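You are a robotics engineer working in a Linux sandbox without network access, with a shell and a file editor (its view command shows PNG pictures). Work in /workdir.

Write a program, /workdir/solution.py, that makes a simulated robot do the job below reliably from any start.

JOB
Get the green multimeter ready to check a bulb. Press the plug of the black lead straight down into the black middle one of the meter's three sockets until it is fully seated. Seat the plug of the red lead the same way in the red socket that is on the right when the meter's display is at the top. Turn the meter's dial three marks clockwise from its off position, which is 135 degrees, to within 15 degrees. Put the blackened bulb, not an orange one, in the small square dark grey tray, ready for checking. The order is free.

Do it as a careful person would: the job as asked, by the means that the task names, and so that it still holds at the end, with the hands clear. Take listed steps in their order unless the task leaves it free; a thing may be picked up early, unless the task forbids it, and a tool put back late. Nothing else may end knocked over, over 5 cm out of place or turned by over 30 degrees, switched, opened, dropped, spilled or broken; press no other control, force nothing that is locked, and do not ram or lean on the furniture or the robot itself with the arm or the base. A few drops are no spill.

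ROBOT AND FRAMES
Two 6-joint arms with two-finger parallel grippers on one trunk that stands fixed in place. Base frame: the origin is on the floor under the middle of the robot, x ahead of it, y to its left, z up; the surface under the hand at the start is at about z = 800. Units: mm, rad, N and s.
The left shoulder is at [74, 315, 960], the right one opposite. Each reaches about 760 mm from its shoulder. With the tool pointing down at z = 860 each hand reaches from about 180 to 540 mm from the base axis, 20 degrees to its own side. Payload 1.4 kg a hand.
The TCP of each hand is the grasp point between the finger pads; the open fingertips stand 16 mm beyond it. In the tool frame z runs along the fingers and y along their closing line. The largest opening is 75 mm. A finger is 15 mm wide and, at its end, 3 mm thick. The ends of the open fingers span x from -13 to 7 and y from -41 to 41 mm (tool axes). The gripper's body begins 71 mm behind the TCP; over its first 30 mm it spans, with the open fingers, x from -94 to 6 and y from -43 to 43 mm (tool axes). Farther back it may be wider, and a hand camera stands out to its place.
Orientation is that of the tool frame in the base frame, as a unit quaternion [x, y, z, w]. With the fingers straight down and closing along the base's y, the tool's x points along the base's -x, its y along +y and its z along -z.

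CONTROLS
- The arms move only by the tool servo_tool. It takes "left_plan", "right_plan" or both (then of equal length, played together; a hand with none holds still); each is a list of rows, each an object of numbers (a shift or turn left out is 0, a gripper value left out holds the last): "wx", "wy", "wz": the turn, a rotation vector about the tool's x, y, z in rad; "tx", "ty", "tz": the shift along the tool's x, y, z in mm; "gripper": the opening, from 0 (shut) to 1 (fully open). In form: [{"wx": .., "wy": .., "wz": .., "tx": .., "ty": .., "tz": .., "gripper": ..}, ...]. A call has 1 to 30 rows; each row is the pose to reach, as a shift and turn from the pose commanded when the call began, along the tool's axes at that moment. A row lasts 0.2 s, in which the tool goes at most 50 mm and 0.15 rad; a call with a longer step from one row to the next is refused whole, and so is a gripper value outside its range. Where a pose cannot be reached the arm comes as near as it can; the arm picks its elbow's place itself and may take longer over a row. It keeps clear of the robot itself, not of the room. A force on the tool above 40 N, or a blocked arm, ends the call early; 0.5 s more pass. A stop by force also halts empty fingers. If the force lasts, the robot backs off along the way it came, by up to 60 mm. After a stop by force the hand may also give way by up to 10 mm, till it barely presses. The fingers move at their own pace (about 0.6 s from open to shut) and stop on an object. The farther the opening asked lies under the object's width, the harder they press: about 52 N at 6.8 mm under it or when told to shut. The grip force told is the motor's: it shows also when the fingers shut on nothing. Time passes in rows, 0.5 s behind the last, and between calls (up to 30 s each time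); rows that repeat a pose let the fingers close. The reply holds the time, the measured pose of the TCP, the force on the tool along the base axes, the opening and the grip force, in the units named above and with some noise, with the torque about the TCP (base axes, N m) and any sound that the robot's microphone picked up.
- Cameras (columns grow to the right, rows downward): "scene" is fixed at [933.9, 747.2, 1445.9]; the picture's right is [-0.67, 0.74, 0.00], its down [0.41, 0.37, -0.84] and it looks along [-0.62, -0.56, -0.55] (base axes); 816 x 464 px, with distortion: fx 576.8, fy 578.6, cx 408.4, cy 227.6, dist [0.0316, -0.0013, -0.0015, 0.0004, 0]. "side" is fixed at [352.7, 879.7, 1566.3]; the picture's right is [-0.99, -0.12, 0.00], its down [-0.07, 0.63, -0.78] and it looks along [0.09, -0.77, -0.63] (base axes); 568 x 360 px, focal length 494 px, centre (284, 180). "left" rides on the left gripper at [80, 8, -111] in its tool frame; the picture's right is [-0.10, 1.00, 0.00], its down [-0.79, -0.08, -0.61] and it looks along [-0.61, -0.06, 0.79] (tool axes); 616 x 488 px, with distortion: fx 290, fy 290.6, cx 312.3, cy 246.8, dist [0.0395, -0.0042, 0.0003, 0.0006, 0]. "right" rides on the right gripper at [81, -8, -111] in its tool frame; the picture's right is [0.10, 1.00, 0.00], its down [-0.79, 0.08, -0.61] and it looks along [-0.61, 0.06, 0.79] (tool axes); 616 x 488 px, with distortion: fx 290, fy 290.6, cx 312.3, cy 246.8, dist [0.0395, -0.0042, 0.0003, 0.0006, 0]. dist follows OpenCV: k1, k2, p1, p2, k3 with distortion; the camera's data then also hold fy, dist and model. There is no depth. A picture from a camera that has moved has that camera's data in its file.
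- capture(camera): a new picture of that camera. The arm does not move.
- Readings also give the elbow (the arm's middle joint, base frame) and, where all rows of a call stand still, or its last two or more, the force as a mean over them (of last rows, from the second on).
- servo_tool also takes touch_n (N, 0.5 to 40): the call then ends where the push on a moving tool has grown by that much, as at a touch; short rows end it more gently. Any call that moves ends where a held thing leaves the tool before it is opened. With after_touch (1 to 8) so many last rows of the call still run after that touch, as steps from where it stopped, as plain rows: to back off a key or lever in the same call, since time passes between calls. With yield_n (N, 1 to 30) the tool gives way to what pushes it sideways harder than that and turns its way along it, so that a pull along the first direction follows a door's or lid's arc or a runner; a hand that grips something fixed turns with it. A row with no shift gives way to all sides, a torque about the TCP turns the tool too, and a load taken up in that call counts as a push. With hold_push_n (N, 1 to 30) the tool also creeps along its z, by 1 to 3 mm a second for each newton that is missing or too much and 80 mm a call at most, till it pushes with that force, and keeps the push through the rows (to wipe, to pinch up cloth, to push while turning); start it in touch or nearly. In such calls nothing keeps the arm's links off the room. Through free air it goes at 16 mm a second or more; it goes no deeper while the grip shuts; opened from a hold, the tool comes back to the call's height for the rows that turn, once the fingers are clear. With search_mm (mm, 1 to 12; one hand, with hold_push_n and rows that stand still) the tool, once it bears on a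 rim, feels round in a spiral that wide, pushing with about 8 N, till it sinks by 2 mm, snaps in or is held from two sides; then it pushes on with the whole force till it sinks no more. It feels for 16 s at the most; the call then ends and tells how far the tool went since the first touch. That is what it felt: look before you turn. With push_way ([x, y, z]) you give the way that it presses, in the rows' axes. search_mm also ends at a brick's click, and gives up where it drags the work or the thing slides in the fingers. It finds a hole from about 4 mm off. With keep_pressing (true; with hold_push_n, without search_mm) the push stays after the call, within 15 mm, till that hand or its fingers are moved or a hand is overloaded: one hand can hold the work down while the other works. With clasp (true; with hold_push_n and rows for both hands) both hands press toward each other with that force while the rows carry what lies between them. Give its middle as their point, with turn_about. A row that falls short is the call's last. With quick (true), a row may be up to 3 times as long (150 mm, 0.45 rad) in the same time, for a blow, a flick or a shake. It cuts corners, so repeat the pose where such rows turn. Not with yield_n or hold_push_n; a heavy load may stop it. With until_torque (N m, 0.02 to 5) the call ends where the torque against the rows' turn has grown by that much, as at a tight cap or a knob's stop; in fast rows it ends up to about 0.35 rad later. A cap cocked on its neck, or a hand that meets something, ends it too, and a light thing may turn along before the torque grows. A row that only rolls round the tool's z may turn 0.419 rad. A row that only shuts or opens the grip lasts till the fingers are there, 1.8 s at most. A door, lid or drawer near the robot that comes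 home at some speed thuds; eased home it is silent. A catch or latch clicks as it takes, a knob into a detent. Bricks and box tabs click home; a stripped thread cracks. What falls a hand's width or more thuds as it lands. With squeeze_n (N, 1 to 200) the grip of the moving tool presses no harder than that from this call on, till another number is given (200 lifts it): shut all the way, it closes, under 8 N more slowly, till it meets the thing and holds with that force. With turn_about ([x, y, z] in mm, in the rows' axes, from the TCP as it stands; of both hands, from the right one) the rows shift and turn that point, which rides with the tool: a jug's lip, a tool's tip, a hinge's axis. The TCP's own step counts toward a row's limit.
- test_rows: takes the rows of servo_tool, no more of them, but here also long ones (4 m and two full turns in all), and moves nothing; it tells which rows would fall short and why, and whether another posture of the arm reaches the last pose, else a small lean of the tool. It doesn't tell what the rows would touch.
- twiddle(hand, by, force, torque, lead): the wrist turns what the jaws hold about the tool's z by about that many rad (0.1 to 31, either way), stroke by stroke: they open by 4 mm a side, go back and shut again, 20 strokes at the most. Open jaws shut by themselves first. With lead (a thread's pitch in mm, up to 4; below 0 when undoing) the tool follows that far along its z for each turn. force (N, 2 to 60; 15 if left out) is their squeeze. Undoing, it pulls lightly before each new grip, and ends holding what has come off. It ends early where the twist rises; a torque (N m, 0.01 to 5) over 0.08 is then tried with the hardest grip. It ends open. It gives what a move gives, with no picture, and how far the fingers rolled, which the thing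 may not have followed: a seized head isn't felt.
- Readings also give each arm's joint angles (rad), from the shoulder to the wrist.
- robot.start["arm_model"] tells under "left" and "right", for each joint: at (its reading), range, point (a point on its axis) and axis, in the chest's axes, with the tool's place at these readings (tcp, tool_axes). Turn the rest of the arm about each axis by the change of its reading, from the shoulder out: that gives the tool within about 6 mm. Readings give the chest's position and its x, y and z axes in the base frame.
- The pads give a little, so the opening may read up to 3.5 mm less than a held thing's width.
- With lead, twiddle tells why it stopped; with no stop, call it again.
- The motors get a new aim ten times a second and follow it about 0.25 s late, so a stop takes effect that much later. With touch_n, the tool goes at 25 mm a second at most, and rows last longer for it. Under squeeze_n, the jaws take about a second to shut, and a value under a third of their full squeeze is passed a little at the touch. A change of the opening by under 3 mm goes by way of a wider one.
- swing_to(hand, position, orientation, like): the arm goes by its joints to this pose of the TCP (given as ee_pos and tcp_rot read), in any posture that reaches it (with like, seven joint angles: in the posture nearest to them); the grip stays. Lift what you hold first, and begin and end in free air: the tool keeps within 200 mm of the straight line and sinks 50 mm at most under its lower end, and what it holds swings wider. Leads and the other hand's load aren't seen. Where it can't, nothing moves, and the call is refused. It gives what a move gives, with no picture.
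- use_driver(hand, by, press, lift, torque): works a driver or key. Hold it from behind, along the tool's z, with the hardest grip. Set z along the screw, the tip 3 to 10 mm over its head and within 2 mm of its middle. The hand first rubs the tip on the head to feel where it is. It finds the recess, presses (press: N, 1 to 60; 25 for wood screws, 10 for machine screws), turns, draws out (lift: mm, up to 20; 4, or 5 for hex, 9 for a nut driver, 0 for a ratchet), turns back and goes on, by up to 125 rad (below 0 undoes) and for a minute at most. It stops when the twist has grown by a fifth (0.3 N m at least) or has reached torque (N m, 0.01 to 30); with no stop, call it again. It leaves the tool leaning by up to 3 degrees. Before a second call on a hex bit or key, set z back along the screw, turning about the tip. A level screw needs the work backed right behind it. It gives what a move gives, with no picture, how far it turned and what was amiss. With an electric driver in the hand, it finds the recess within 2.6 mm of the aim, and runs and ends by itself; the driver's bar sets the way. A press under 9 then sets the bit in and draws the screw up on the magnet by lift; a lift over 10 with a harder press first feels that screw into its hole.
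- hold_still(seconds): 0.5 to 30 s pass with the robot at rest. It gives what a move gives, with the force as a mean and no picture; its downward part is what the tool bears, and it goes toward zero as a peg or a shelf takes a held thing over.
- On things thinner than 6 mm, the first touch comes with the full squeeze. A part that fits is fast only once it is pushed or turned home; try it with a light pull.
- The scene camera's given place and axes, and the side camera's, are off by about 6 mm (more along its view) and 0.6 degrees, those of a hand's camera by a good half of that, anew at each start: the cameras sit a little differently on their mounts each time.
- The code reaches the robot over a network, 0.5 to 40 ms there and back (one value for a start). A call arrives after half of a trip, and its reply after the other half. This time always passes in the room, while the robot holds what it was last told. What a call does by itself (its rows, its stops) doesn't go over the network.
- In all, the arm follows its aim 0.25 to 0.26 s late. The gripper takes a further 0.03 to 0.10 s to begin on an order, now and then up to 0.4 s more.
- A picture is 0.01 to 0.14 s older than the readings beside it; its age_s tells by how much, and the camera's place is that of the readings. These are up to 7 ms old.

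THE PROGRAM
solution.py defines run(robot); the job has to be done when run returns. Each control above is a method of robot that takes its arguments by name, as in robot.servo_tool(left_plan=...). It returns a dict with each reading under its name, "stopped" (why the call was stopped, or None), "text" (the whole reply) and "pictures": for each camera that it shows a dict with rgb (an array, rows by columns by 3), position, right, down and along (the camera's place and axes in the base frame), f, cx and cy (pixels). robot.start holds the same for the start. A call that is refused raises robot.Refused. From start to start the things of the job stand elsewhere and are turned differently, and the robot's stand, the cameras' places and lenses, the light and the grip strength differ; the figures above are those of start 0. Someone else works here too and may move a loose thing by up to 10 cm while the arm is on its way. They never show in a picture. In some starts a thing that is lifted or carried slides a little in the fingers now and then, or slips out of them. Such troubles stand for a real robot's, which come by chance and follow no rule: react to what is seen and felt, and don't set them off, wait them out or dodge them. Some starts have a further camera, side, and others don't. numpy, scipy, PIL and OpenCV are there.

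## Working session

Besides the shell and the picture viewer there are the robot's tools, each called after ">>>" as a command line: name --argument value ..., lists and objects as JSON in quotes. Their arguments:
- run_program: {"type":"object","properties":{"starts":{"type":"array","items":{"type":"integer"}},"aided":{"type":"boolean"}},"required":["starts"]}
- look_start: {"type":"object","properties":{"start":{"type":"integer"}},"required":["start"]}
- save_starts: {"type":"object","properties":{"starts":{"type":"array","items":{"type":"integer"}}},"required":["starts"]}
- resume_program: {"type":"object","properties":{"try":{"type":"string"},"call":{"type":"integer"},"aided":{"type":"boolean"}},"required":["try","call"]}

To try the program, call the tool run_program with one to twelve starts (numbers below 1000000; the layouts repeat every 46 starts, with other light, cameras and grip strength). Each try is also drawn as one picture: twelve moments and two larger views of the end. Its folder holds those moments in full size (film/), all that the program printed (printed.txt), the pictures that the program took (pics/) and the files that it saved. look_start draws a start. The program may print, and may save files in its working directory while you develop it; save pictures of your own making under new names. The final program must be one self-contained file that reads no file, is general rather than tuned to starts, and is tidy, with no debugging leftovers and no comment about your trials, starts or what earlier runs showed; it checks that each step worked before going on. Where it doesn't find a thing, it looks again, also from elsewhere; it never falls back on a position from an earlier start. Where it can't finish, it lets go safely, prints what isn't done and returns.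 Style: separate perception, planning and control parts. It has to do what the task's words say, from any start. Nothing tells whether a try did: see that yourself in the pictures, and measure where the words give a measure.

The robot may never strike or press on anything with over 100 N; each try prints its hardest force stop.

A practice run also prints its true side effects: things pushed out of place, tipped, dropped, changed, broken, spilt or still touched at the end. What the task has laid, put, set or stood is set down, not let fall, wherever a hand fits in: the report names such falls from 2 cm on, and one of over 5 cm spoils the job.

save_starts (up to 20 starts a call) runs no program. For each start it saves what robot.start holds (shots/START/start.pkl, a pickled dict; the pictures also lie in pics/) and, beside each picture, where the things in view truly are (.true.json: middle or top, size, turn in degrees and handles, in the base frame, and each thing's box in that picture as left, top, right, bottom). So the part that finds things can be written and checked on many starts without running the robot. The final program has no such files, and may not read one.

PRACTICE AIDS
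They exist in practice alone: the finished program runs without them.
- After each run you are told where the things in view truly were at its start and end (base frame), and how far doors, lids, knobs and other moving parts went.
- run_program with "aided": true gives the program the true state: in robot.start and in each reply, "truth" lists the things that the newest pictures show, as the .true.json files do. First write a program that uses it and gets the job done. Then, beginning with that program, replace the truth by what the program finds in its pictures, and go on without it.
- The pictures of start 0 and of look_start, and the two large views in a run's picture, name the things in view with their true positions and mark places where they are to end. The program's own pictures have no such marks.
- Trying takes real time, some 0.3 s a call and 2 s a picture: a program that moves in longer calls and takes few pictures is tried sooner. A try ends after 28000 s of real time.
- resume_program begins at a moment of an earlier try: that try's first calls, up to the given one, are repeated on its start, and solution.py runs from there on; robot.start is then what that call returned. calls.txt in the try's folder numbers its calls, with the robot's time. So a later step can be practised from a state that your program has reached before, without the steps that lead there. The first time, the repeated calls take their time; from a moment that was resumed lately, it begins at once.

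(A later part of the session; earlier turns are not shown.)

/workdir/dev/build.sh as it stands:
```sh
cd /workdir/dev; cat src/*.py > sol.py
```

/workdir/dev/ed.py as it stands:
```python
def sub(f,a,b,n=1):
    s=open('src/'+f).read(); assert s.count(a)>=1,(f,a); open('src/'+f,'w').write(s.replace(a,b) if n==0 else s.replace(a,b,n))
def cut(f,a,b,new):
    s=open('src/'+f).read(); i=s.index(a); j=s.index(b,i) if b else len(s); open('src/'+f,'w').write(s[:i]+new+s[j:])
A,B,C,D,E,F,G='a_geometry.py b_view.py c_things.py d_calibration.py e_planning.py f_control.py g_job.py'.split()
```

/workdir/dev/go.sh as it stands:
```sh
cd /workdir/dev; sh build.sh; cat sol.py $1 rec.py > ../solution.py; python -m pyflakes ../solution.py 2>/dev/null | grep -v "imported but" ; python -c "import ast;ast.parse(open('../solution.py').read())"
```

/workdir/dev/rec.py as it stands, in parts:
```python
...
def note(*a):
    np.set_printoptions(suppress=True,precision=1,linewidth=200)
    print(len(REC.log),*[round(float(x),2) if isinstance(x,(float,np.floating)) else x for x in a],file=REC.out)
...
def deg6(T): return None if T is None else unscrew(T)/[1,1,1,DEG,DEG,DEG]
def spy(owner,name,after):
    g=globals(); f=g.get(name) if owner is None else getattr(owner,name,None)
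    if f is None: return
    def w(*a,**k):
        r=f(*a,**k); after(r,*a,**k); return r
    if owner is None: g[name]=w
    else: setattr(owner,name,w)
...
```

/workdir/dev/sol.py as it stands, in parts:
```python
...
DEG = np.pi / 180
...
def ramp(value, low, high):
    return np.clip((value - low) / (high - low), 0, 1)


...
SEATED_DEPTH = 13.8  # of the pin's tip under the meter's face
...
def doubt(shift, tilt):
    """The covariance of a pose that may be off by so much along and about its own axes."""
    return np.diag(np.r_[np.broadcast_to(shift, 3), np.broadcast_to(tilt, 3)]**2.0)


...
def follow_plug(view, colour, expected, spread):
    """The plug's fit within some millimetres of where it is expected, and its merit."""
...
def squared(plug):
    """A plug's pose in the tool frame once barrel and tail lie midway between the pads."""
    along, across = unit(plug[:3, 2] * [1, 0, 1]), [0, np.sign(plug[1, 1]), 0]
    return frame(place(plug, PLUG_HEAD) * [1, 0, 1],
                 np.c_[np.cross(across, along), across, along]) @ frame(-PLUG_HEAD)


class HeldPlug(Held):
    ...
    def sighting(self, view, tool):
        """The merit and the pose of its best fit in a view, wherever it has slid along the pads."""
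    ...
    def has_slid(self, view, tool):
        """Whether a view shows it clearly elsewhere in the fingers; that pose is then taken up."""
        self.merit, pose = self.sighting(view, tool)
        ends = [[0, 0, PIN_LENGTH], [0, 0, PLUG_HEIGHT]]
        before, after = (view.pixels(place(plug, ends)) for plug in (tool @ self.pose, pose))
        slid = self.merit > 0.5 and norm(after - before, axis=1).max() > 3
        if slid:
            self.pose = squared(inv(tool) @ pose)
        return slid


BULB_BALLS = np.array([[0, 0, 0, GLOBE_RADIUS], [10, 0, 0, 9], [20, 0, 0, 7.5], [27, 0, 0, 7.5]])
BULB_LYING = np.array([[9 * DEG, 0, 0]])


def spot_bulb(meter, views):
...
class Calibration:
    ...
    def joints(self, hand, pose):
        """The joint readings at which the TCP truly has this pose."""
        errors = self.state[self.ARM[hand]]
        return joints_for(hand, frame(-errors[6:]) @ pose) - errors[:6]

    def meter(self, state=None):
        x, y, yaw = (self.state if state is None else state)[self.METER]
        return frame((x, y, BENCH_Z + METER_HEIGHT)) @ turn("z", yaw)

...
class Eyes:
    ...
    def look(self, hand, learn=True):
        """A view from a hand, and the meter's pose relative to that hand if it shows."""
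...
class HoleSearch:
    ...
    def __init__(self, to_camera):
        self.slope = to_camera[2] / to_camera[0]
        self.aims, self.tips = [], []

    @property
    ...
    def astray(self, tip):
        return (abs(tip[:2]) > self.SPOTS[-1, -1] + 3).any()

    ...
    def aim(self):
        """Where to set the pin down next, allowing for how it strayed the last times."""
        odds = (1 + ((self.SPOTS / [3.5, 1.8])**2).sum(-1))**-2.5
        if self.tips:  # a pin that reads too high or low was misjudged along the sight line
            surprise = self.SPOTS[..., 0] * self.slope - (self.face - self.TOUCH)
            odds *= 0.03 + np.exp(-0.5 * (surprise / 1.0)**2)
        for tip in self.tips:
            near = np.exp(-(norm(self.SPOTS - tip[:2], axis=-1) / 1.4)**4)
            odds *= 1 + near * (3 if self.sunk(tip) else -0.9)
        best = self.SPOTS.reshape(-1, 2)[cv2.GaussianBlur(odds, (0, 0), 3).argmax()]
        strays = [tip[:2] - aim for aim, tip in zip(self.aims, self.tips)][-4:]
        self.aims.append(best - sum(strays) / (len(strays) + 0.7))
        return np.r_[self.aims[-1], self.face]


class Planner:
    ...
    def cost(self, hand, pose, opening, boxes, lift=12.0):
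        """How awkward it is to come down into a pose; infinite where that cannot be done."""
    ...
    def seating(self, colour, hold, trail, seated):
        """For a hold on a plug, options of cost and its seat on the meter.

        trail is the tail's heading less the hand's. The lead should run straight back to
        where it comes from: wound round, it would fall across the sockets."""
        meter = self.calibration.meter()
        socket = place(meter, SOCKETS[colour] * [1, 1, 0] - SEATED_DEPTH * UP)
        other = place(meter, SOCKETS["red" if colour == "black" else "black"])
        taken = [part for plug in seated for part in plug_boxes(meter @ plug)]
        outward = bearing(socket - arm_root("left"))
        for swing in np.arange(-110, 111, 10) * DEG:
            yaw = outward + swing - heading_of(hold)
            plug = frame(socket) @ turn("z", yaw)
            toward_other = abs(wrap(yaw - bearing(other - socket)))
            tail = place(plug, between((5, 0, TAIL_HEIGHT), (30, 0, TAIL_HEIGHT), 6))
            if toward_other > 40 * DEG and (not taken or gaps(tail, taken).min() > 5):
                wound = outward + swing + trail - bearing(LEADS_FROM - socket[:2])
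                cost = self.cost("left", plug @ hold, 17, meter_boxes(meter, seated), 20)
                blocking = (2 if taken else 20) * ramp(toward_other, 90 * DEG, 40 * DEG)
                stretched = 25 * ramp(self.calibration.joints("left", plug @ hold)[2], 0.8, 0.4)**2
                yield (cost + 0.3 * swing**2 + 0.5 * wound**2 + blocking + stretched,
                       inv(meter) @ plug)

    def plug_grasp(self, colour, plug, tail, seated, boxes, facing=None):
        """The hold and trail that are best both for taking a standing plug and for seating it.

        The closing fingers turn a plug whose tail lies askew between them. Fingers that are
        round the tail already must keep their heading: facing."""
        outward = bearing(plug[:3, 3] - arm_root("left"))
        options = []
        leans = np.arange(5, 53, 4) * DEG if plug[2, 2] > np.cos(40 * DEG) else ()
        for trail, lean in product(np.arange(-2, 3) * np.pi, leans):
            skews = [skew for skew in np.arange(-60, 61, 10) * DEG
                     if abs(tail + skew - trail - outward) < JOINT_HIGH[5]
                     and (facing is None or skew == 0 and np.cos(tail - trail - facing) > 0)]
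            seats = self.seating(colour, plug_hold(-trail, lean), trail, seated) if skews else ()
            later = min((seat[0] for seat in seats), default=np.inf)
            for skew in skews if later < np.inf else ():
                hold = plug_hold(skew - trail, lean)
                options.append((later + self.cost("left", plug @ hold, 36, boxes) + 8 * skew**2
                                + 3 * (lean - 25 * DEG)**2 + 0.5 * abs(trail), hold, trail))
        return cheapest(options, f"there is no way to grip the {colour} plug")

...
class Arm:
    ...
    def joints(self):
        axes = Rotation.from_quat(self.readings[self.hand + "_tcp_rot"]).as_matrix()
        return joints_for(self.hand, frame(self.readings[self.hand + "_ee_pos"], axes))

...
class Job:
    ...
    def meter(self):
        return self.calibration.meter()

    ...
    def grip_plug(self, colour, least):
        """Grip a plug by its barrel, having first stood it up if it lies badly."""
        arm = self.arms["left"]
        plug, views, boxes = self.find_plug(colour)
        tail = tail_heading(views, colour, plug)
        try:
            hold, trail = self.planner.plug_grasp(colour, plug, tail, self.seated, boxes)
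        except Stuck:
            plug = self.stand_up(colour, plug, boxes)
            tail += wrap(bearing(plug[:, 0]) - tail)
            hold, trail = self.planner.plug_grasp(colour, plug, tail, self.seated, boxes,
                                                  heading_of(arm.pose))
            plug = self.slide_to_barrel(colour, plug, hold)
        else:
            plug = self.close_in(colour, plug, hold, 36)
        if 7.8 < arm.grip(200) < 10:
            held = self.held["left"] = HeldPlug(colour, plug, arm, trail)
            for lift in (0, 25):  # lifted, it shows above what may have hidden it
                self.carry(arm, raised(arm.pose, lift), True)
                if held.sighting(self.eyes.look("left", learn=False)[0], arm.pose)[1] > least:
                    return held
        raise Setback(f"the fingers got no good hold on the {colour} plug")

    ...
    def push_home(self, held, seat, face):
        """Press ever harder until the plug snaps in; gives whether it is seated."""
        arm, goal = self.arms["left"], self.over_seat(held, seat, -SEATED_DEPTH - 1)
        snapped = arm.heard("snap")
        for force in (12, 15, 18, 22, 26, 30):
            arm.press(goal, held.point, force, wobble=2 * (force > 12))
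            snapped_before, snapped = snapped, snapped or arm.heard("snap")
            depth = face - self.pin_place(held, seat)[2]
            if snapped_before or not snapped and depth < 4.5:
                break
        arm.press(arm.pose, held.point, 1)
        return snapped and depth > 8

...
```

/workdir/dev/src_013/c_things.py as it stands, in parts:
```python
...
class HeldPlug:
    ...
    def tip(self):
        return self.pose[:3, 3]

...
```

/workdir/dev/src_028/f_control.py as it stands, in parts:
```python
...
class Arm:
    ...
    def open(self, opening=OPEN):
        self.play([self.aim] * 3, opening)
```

```bash
cd /workdir/dev; cat pl.py; echo ------; cat pr.py
```

```text
from sol import *
import pickle,sys
from multiprocessing import Pool
L=pickle.load(open('lays.pkl','rb'))
def plan(o):
    C=Calibration(); C.doubt_meter(1,o['meter']); P=Planner(C); sh=P.meter_shift(None); C.doubt_meter(1,frame(sh)@o['meter']); m=C.meter()
    seated=[]; out=[]
    for c in('red','black'):
        plug,tail=o[c]; boxes=meter_boxes(m,seated)+(plug_boxes(o['black'][0]) if c=='red' else [])
        try: hold,trail=P.plug_grasp(c,plug,tail,seated,boxes)
        except Stuck:
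            try: take,h,stand=P.righting(plug,plug,boxes)
            except Stuck: out.append(c[0]+' STUCK'); continue
            plug=level(stand,800); tail+=wrap(bearing(plug[:,0])-tail); out.append(f'moved {norm((plug-o[c][0])[:2,3]):.0f}')
            try: hold,trail=P.plug_grasp(c,plug,tail,seated,boxes,heading_of(plug@h))
            except Stuck: out.append(c[0]+' STUCK2'); continue
        cost,seat=min(P.seating(c,plug_hold(-trail,np.arccos(-hold[2,2])),trail,seated),key=lambda x:x[0]); seated.append(seat)
        tool=m@seat@plug_hold(-trail,np.arccos(-hold[2,2])); q=C.joints('left',tool); so=(m@seat)[:3,3]; ow=bearing(so-arm_root('left')); sw=wrap(heading_of(tool)-ow)
        out.append(f"{c[0]} l{np.arccos(-hold[2,2])/DEG:.0f} k{wrap(heading_of(hold)+trail)/DEG:.0f} t{trail/DEG:.0f} s{sw/DEG:.0f} w{(ow+sw+trail-bearing(LEADS_FROM-so[:2]))/DEG:.0f} e{q[2]:.2f} c{cost:.0f}")
    return ' | '.join(out)
if __name__=='__main__':
    S=[int(a) for a in sys.argv[1:]] or list(L)
    for s,r in zip(S,Pool().map(plan,[L[s] for s in S])): print(s,r)
------
from pl import *
import copy
def sample(k):
    rng=np.random.default_rng(k); S=list(L)
    while 1:
        o=dict(L[rng.choice(S)]); p=L[rng.choice(S)]
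        o['meter']=frame(np.r_[rng.uniform(-25,25,2),0])@o['meter']@turn('z',rng.uniform(-.6,.6))
        d=np.r_[rng.uniform(-40,40,2),0]; ok=True
        for c in('red','black'):
            a=rng.uniform(-.6,.6); T=frame(d+np.r_[rng.uniform(-20,20,2),0])@p[c][0]
            T=frame(T[:3,3])@turn('z',a)@frame(-T[:3,3])@T; o[c]=T,p[c][1]+a
            ok&=gaps(place(T,between((0,0,20),(40,0,20),5)),meter_boxes(o['meter'])).min()>20
        if ok and norm((o['red'][0]-o['black'][0])[:2,3])>40: return o
def one(k):
    o=sample(k)
    try: r=plan(o)
    except Exception as e: r='EXC '+repr(e)
    f=lambda T:f"({T[0,3]:.0f},{T[1,3]:.0f},{bearing(T[:,0])/DEG:.0f})"
    return f"{k} m{f(o['meter'])} r{f(o['red'][0])} b{f(o['black'][0])} {r}"
if __name__=='__main__':
    for r in Pool().map(one,range(int(sys.argv[1]),int(sys.argv[2]))): print(r)
```

```bash
cd /workdir/dev; grep -n "SEATED_DEPTH *=\|PIN_LENGTH *=\|SOCKETS *=\|METER_HALF *=" -A1 src/a_geometry.py; python - <<'E'
import glob,re,numpy as np
A=[];B=[];F=[]
for f in sorted(glob.glob('../runs/0[12]*_start*/out.txt')):
    if int(f.split('/')[2][:3])<18: continue
    seq=None
    for l in open(f):
        m=re.search(r'pressed \[([^\]]*)\]',l)
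        if m:
            if seq and len(seq)>1: F.append((f.split('/')[2],seq))
            seq=[float(m[1].split()[2])]
        m=re.search(r'pushed (\d+) (\w+) (\S+)',l)
        if m and seq:
            if m[2]=='True': A.append(seq[0]); B.append((min(seq),float(m[3]))); seq=None
            else: seq.append(float(m[3]))
    if seq and len(seq)>1: F.append((f.split('/')[2],seq))
print(np.sort(A)[:12], np.percentile(A,[10,50,90])); B=np.array(B); print(np.sort(B[:,0])[:12],np.percentile(B[:,1],[0,10,50,90,100]))
for f in F:
    if min(f[1])<-7: print(f)
E
cat src/f_control.py | sed -n 1,160p
```

```text
201:METER_HALF = np.array([50.0, 99.0])
202:SOCKETS = {"spare": np.array([-22.0, -78.0, 1.0]), "black": np.array([0.0, -78.0, 1.0]),
203-           "red": np.array([22.0, -78.0, 1.0])}
--
212:SEATED_DEPTH = 13.8  # of the pin's tip under the meter's face
213-LEAD_RADIUS = 1.6
[-10.   -9.7  -9.2  -9.   -8.5  -8.4  -8.3  -8.3  -8.1  -8.   -7.9  -7.8] [-7.7 -6.6 -4.7]
[-13.76 -12.72 -10.01 -10.    -9.96  -9.7   -9.2   -9.    -8.5   -8.4
  -8.3   -8.3 ] [-16.47 -12.49  12.7   13.91  15.37]
('025_start60', [-14.3, 14.26, 11.41, 11.16, 12.07, 12.6, 12.13])
('026_start60', [-7.6, 11.78, 6.23, 5.24, 5.08, 4.98, 4.83])
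('026_start60', [-9.1, 13.32, 14.62, 14.12, 14.82, 6.73, 8.02])
('026_start60', [-14.3, 18.2, 19.19, 19.49, 19.3, 19.49, 13.93])
('027_start1023', [-7.5, 13.74, 13.75, 13.84, 13.89, 13.9, 12.96])
('028_start1023', [-23.1, -38.49, -39.48, -40.07, -40.97, -40.87, -41.11])
('028_start1034', [-18.5, -20.4, -20.75, -21.88, -22.59, -23.0, -23.59])
('028_start1034', [-11.7, -21.05, -36.15, -36.21, -36.26, -36.28, -36.29])
('028_start1034', [-17.9, -20.64, -35.46, -35.88, -36.05, -36.16, -36.22])
('028_start1034', [-18.3, -20.49, -20.99, -21.59, -20.08, -20.07, -20.11])


# ======================================================================================
# Control
# ======================================================================================

class Arm:
    """One arm, moved in true poses."""

    ROW_KEYS = ("tx", "ty", "tz", "wx", "wy", "wz")
    # How far each joint's aim can move before friction lets the joint follow.
    STICTION = np.array([0.0035, 0.017, -0.015, 0.010, 0.007, 0.007])
    STIFFNESS = np.array([80e3, 80e3, 80e3, 10e3, 10e3, 10e3])  # of the joints, in N mm / rad
    MOST_LAG = np.array([118.0, 0.36])  # an arm that trails its aim by more counts as blocked

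    def __init__(self, robot, hand, calibration, readings):
        self.robot, self.hand, self.calibration, self.readings = robot, hand, calibration, readings
        self.aim = self.joints

    @property
    def joints(self):
        axes = Rotation.from_quat(self.readings[self.hand + "_tcp_rot"]).as_matrix()
        return joints_for(self.hand, frame(self.readings[self.hand + "_ee_pos"], axes))

    @property
    def pose(self):
        return self.calibration.tool(self.hand, self.joints)

    @property
    def opening(self):
        return self.readings[self.hand + "_gripper_width"]

    def heard(self, sound):
        return any(line.startswith("heard") and sound in line
                   for line in self.readings["text"].splitlines())

    def play(self, path, opening=None, **options):
        """Run through these joint aims; gives whether the arm went through with them."""
        for first in range(0, len(path), 30):
            origin, rows = inv(tcp_pose(self.hand, self.aim)), []
            for joints in path[first:first + 30]:
                self.aim = np.clip(joints, JOINT_LOW - 0.04, JOINT_HIGH)
                step = unscrew(origin @ tcp_pose(self.hand, self.aim))
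                rows.append(dict(zip(self.ROW_KEYS, step.tolist())))
                if opening is not None:
                    rows[-1]["gripper"] = float(opening / OPEN)
            reply = self.robot.servo_tool(**{self.hand + "_plan": rows}, **options)
            self.readings.update(reply)
            if reply["stopped"] or "out of reach" in reply["text"]:
                self.aim = self.joints
                return False
        return True

    def nearest(self, pose):
        """The joints for a pose, which is drawn in toward the shoulder if it is too far out."""
        inward = -unit(from_shoulder(self.hand, pose))
        for distance in range(0, 80, 2):
            joints = self.calibration.joints(self.hand, frame(distance * inward) @ pose)
            if joints[2] > JOINT_LOW[2] and joints[3] < JOINT_HIGH[3]:
                break
        return np.clip(joints, JOINT_LOW, JOINT_HIGH)

    def route(self, goal, stride, straight):
        """Joint aims from the present aim to a pose, at most stride apart and slowing down."""
        first, last = self.aim, self.nearest(goal)
        start = self.calibration.tool(self.hand, first)

        def waypoint(share):
            pose = start @ screw(share * unscrew(inv(start) @ goal))
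            if not straight:
                swung = self.calibration.tool(self.hand, first + share * (last - first))
                pose = raised(swung, pose[2, 3] - swung[2, 3])
            return self.nearest(pose)

        for count in range(1, 200):
            shares = np.sin(np.linspace(0, np.pi / 2, count + 1)[1:])
            path = [first, *map(waypoint, shares)]
            poses = [tcp_pose(self.hand, joints) for joints in path]
            steps = np.array([unscrew(inv(a) @ b) for a, b in zip(poses, poses[1:])])
            if ((norm(steps.reshape(-1, 2, 3), axis=2) < [stride, min(0.12, stride / 120)]).all()
                    and np.abs(np.diff(path, axis=0))[:, :3].max() < stride / 150):
                break
        return path[1:]

    def move(self, goal, stride=35.0, straight=False, opening=None, **options):
        return self.play(self.route(goal, stride, straight), opening, **options)

    def rise(self, height=TRAVEL_Z, stride=15.0):
        """Go straight up to this height, drawing the hand in where the reach ends."""
        goal = self.calibration.tool(self.hand, self.aim)
        if goal[2, 3] < height - 12:
            goal[2, 3] = height
            self.move(goal, stride, True)

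    def travel(self, goal, stride=35.0, opening=None):
        """Go to a pose, or to the place above it, at a height that clears the bench."""
        self.rise()
        if not self.move(raised(goal, max(0, TRAVEL_Z - 10 - goal[2, 3])), stride, opening=opening):
            raise Setback(f"the {self.hand} arm was held up on its way")

    def shiver(self, joints, strength=1.6, count=10):
        """Aims that swing ever less about these joints, so that friction leaves no offset."""
        return [joints + self.STICTION * strength * (-1)**i * (1 - i / count)
                for i in range(count + 1)]

    def settle(self, goal, tolerance=1.2, tries=3, stride=8.0, opening=None):
        """Come to rest on a nearby pose in free air."""
        for _ in range(tries):
            path = self.route(goal, stride, True)
            ahead = 0.8 * abs(self.STICTION) * np.tanh((path[-1] - self.joints) / 0.005)
            if not self.play([*(path + ahead), *self.shiver(path[-1])], opening):
                raise Setback(f"the {self.hand} hand met something")
            miss = norm(self.pose[:3, 3] - goal[:3, 3])
            if miss < tolerance:
                break
            if miss > 2.5:  # more than friction explains: the arm's command is not what was thought
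                self.aim += 0.8 * (self.joints - self.aim)

    def land(self, point, target, tolerance=0.0015):
        """Put a point of the tool down on a target a few millimetres below it.

        The light wrist joints take aim while friction holds the others; then the shoulder
        alone lowers the hand, on a path that friction cannot bend."""
        def turns():
            return np.linalg.solve(jacobian(self.hand, self.joints, point)[:, [1, 3, 4]],
                                   target - place(self.pose, point))

        for _ in range(5):
            if norm(turns()[1:]) < tolerance:
                break
            aim = self.aim.copy()
            aim[3:5] = self.joints[3:5] + np.clip(turns()[1:], -0.05, 0.05)
            self.play(self.shiver(aim, np.array([0, 0, 0, 1.6, 1.6, 0]), 8))
        aim = self.aim.copy()
        aim[1] = self.joints[1] + turns()[0] + 1.8 * self.STICTION[1]
        self.play(list(np.linspace(self.aim, aim, 7)[1:]))

    def bearing_on(self, pose, point, force):
        """The joint aims at which the soft arm holds a pose while a point of it exerts a force."""
        joints = self.calibration.joints(self.hand, pose)
        give = force @ jacobian(self.hand, joints, point) / self.STIFFNESS
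        lag = unscrew(inv(tcp_pose(self.hand, joints)) @ tcp_pose(self.hand, joints + give))
        return joints + give / max(1, *norm(lag.reshape(2, 3), axis=1) / self.MOST_LAG)

    def press(self, pose, point, force, wobble=0.0):
        """Press down with a point of the tool, also leaning all round with the wobble's force."""
        aim = self.bearing_on(pose, point, -force * UP)
        path = list(np.linspace(self.aim, aim, 4 + int(np.abs(aim - self.aim).sum() / 0.05))[1:])
        if wobble:
            sideways = np.tile(ring(6), (2, 1)) * np.linspace(wobble, wobble / 2, 12)[:, None]
            path += [self.bearing_on(pose, point, lean - force * UP) for lean in sideways] + [aim]
        return self.play(path)

    def grip(self, squeeze):
        """Shut the fingers on what is between them; gives the opening that is left."""
        self.play([self.aim] * 7, 0, squeeze_n=squeeze)
        return self.opening

    def open(self, opening=OPEN):
        self.play([self.aim] * 3, opening)
```

```bash
cd /workdir/dev; python pl.py > pl_old.txt; python - <<'E'
from ed import *
sub(C,'''        self.merit, pose = self.sighting(view, tool)''','''        merit, pose = self.sighting(view, tool)''')
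sub(C,'''        slid = self.merit > 0.5 and''','''        slid = merit > 0.5 and''')
sub(C,'''            self.pose = squared(inv(tool) @ pose)
        return slid
''','''            self.pose = squared(inv(tool) @ pose)
        return slid

    def likeness(self, view, tool):
        """How well a view bears out the pose that it is taken to have."""
        return follow_plug(view, self.colour, tool @ self.pose,
                           doubt((1.2, 0.15, 1.8), (0.008, 0.05, 0.15)))[1]
''')
sub(G,'''                if held.sighting(self.eyes.look("left", learn=False)[0], arm.pose)[1] > least:
''','''                view, _ = self.eyes.look("left", learn=False)
                held.has_slid(view, arm.pose)
                if held.likeness(view, arm.pose) > least:
''')
sub(E,'''        self.slope = to_camera[2] / to_camera[0]
''','''        self.slope = to_camera[2] / to_camera[0]
        self.offsets = self.SPOTS - [2.3 * (to_camera[0] > 0), 0]  # behind its lead it seems nearer
''')
sub(E,'''(1 + ((self.SPOTS / [3.5, 1.8])**2)''','''(1 + ((self.offsets / [3.5, 1.8])**2)''')
sub(E,'''surprise = self.SPOTS[..., 0] *''','''surprise = self.offsets[..., 0] *''')
sub(E,'''        return (abs(tip[:2]) > self.SPOTS[-1, -1] + 3).any()''','''        """Whether the pin has skidded far off, or gone down beside the meter."""
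        return (abs(tip) > [*self.SPOTS[-1, -1] + 3, SEATED_DEPTH + 2]).any()''')
sub(G,'''not snapped and depth < 4.5:''','''not snapped and not 4.5 < depth < SEATED_DEPTH + 4:''')
sub(G,'''return snapped and depth > 8''','''return snapped and depth > 8''')
sub(E,'''                blocking = (2 if taken else 20) * ramp(toward_other, 90 * DEG, 40 * DEG)
                stretched = 25 * ramp(self.calibration.joints("left", plug @ hold)[2], 0.8, 0.4)**2
''','''                blocking = (2 * ramp(toward_other, 100 * DEG, 40 * DEG)
                            + (0 if taken else 20) * ramp(toward_other, 70 * DEG, 40 * DEG))
                stretched = 25 * ramp(self.calibration.joints("left", plug @ hold)[2], 1.0, 0.4)**2
''')
sub(E,'''                options.append((later + self.cost("left", plug @ hold, 36, boxes) + 8 * skew**2
                                + 3 * (lean - 25 * DEG)**2 + 0.5 * abs(trail), hold, trail))
''','''                cost = (8 * skew**2 + 40 * skew**4 + 0.5 * abs(trail) + 3 * (lean - 25 * DEG)**2
                        + 10 * ramp(lean, 37 * DEG, 53 * DEG)**2)
                options.append((later + cost + self.cost("left", plug @ hold, 36, boxes),
                                hold, trail))
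''')
E
sh build.sh; python pl.py > pl_new.txt; diff pl_old.txt pl_new.txt | grep '^[<>]' | sort -s -n -k2,2
```

```text
< 1 r l17 k-20 t0 s30 w-61 e1.18 c1 | b l17 k10 t0 s40 w-48 e1.26 c1
> 1 r l17 k-20 t0 s30 w-61 e1.18 c2 | b l17 k10 t0 s50 w-38 e1.23 c1
< 2 r l29 k0 t0 s30 w-30 e1.69 c1 | b l25 k0 t180 s-60 w60 e1.56 c2
> 2 r l29 k0 t0 s30 w-30 e1.69 c1 | b l21 k0 t180 s-50 w70 e1.55 c2
< 3 r l29 k0 t0 s30 w-32 e1.97 c1 | b l25 k0 t180 s-60 w63 e1.83 c2
> 3 r l29 k0 t0 s20 w-42 e2.01 c1 | b l25 k0 t180 s-70 w53 e1.77 c2
< 6 r l37 k40 t0 s30 w-61 e0.80 c2 | b l37 k0 t0 s-30 w-120 e0.98 c4
> 6 r l37 k40 t0 s10 w-81 e0.97 c2 | b l37 k0 t0 s-20 w-110 e1.07 c4
< 8 r l37 k0 t-180 s-40 w-298 e1.31 c14 | b l29 k0 t180 s-30 w72 e1.27 c2
> 8 r l37 k0 t-180 s-20 w-278 e1.47 c13 | b l33 k0 t180 s-20 w82 e1.44 c2
< 9 r l29 k0 t0 s40 w-30 e1.51 c1 | b l29 k0 t0 s40 w-25 e1.60 c1
> 9 r l29 k0 t0 s30 w-40 e1.57 c1 | b l37 k0 t0 s50 w-15 e1.67 c1
< 10 r l41 k0 t0 s20 w-48 e0.90 c1 | b l45 k0 t0 s20 w-54 e1.00 c1
> 10 r l41 k0 t0 s10 w-58 e0.97 c2 | b l41 k0 t0 s10 w-64 e0.89 c2
< 11 r l45 k0 t-180 s-70 w-335 e0.83 c18 | b l29 k0 t0 s-50 w-134 e1.12 c4
> 11 r l33 k0 t-180 s-50 w-315 e1.05 c17 | b l33 k0 t0 s-40 w-124 e1.32 c4
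< 12 r l33 k0 t-180 s10 w-245 e1.01 c10 | b l33 k0 t0 s10 w-69 e0.97 c2
> 12 r l37 k0 t-180 s20 w-235 e1.13 c10 | b l33 k0 t0 s10 w-69 e0.97 c2
< 13 r l49 k0 t-180 s-60 w-317 e0.84 c17 | b l49 k30 t0 s-40 w-116 e1.44 c4
> 13 r l37 k0 t-180 s-40 w-297 e0.96 c15 | b l37 k-10 t-180 s50 w-206 e0.99 c8
< 14 r l45 k0 t-180 s20 w-245 e1.01 c10 | b l45 k10 t0 s20 w-68 e0.91 c2
> 14 r l41 k0 t-180 s10 w-255 e0.90 c11 | b l45 k10 t0 s10 w-78 e0.98 c2
< 15 r l21 k-10 t0 s20 w-56 e1.34 c1 | b l33 k0 t0 s30 w-41 e1.68 c1
> 15 r l21 k-10 t0 s20 w-56 e1.34 c1 | b l25 k0 t0 s60 w-11 e1.32 c1
< 17 r l37 k50 t0 s30 w-42 e1.07 c1 | b l37 k0 t180 s20 w123 e1.07 c3
> 17 r l37 k0 t-180 s30 w-222 e1.07 c9 | b l37 k0 t180 s20 w123 e1.07 c4
< 18 r l13 k-10 t0 s40 w-27 e1.05 c1 | b l49 k0 t180 s-50 w63 e1.83 c2
> 18 r l13 k-10 t0 s40 w-27 e1.05 c1 | b l41 k10 t180 s-50 w63 e1.71 c2
< 20 r l41 k-10 t0 s10 w-78 e0.89 c2 | b l41 k0 t0 s20 w-65 e0.90 c2
> 20 r l41 k-10 t0 s0 w-88 e0.91 c3 | b l41 k0 t0 s10 w-75 e0.96 c2
< 21 r l29 k0 t180 s-40 w90 e1.91 c2 | b l29 k0 t0 s30 w-18 e1.89 c1
> 21 r l29 k0 t180 s-30 w100 e1.96 c2 | b l29 k0 t0 s30 w-18 e1.89 c1
< 22 r l25 k50 t0 s30 w-28 e0.92 c1 | b l33 k0 t180 s20 w136 e1.20 c4
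> 22 r l33 k0 t-180 s40 w-198 e1.13 c8 | b l33 k0 t180 s20 w136 e1.20 c4
< 23 r l29 k0 t0 s40 w-38 e1.40 c1 | b l21 k0 t0 s40 w-33 e1.31 c1
> 23 r l29 k0 t0 s30 w-48 e1.46 c1 | b l21 k0 t0 s50 w-23 e1.26 c1
< 24 r l29 k0 t0 s-40 w-99 e1.72 c3 | b l29 k0 t180 s-50 w73 e1.58 c2
> 24 r l29 k0 t0 s-30 w-89 e1.77 c3 | b l33 k0 t180 s-60 w63 e1.55 c2
< 25 r l25 k0 t0 s40 w-37 e1.50 c1 | b l29 k0 t0 s40 w-33 e1.66 c1
> 25 r l25 k0 t0 s30 w-47 e1.54 c1 | b l37 k0 t0 s50 w-23 e1.73 c1
< 26 r l29 k-20 t0 s30 w-39 e0.99 c1 | b l37 k0 t180 s-10 w98 e1.40 c2
> 26 r l29 k-20 t0 s30 w-39 e0.99 c1 | b l37 k0 t180 s-10 w98 e1.40 c3
< 27 r l29 k-10 t0 s50 w-41 e1.12 c1 | b l29 k0 t0 s70 w-17 e1.06 c1
> 27 r l29 k-10 t0 s50 w-41 e1.12 c1 | b l29 k0 t0 s70 w-17 e1.06 c2
< 28 r l33 k-10 t0 s10 w-82 e0.79 c2 | b l37 k0 t0 s0 w-93 e1.06 c2
> 28 r l33 k-10 t0 s0 w-92 e0.81 c5 | b l37 k0 t0 s0 w-93 e1.06 c3
< 30 r l29 k0 t0 s20 w-62 e1.22 c1 | b l29 k0 t-180 s60 w-199 e0.96 c9
> 30 r l29 k0 t0 s20 w-62 e1.22 c1 | b l33 k0 t-180 s60 w-199 e1.04 c9
< 31 r l41 k10 t-180 s70 w-191 e1.02 c7 | b l33 k-10 t180 s-50 w53 e1.35 c1
> 31 r l37 k10 t-180 s70 w-191 e0.97 c7 | b l33 k-10 t180 s-50 w53 e1.35 c1
< 32 r l45 k0 t0 s20 w-56 e0.96 c1 | b l45 k0 t0 s20 w-60 e0.87 c1
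> 32 r l45 k0 t0 s20 w-56 e0.96 c2 | b l45 k0 t0 s10 w-70 e0.95 c2
< 33 r l29 k0 t0 s40 w-48 e1.50 c1 | b l17 k20 t0 s50 w-35 e1.30 c1
> 33 r l29 k0 t0 s30 w-58 e1.55 c1 | b l5 k10 t0 s80 w-5 e1.12 c2
```

```bash
cd /workdir/dev; cat >> rec.py <<'E'
spy(HeldPlug,'sighting',lambda r,s,v,t:note('  sighting',r[0],deg6(inv(t@s.pose)@r[1])))
E
sh go.sh none.py; python pr.py 0 300 > pr_new.txt; grep -c "STUCK\|EXC" pr_new.txt; grep "STUCK\|EXC" pr_new.txt | cut -c1-170; python -c "
print([46*25+l for l in (11,22,13,14,17,6,8,10,32,31)]+[46*26+11,46*26+22])"
```

```text
1
33 m(621,29,71) r(458,118,-31) b(527,314,-137) r STUCK | b l41 k0 t-180 s10 w-247 e0.91 c11
[1161, 1172, 1163, 1164, 1167, 1156, 1158, 1160, 1182, 1181, 1207, 1218]
```

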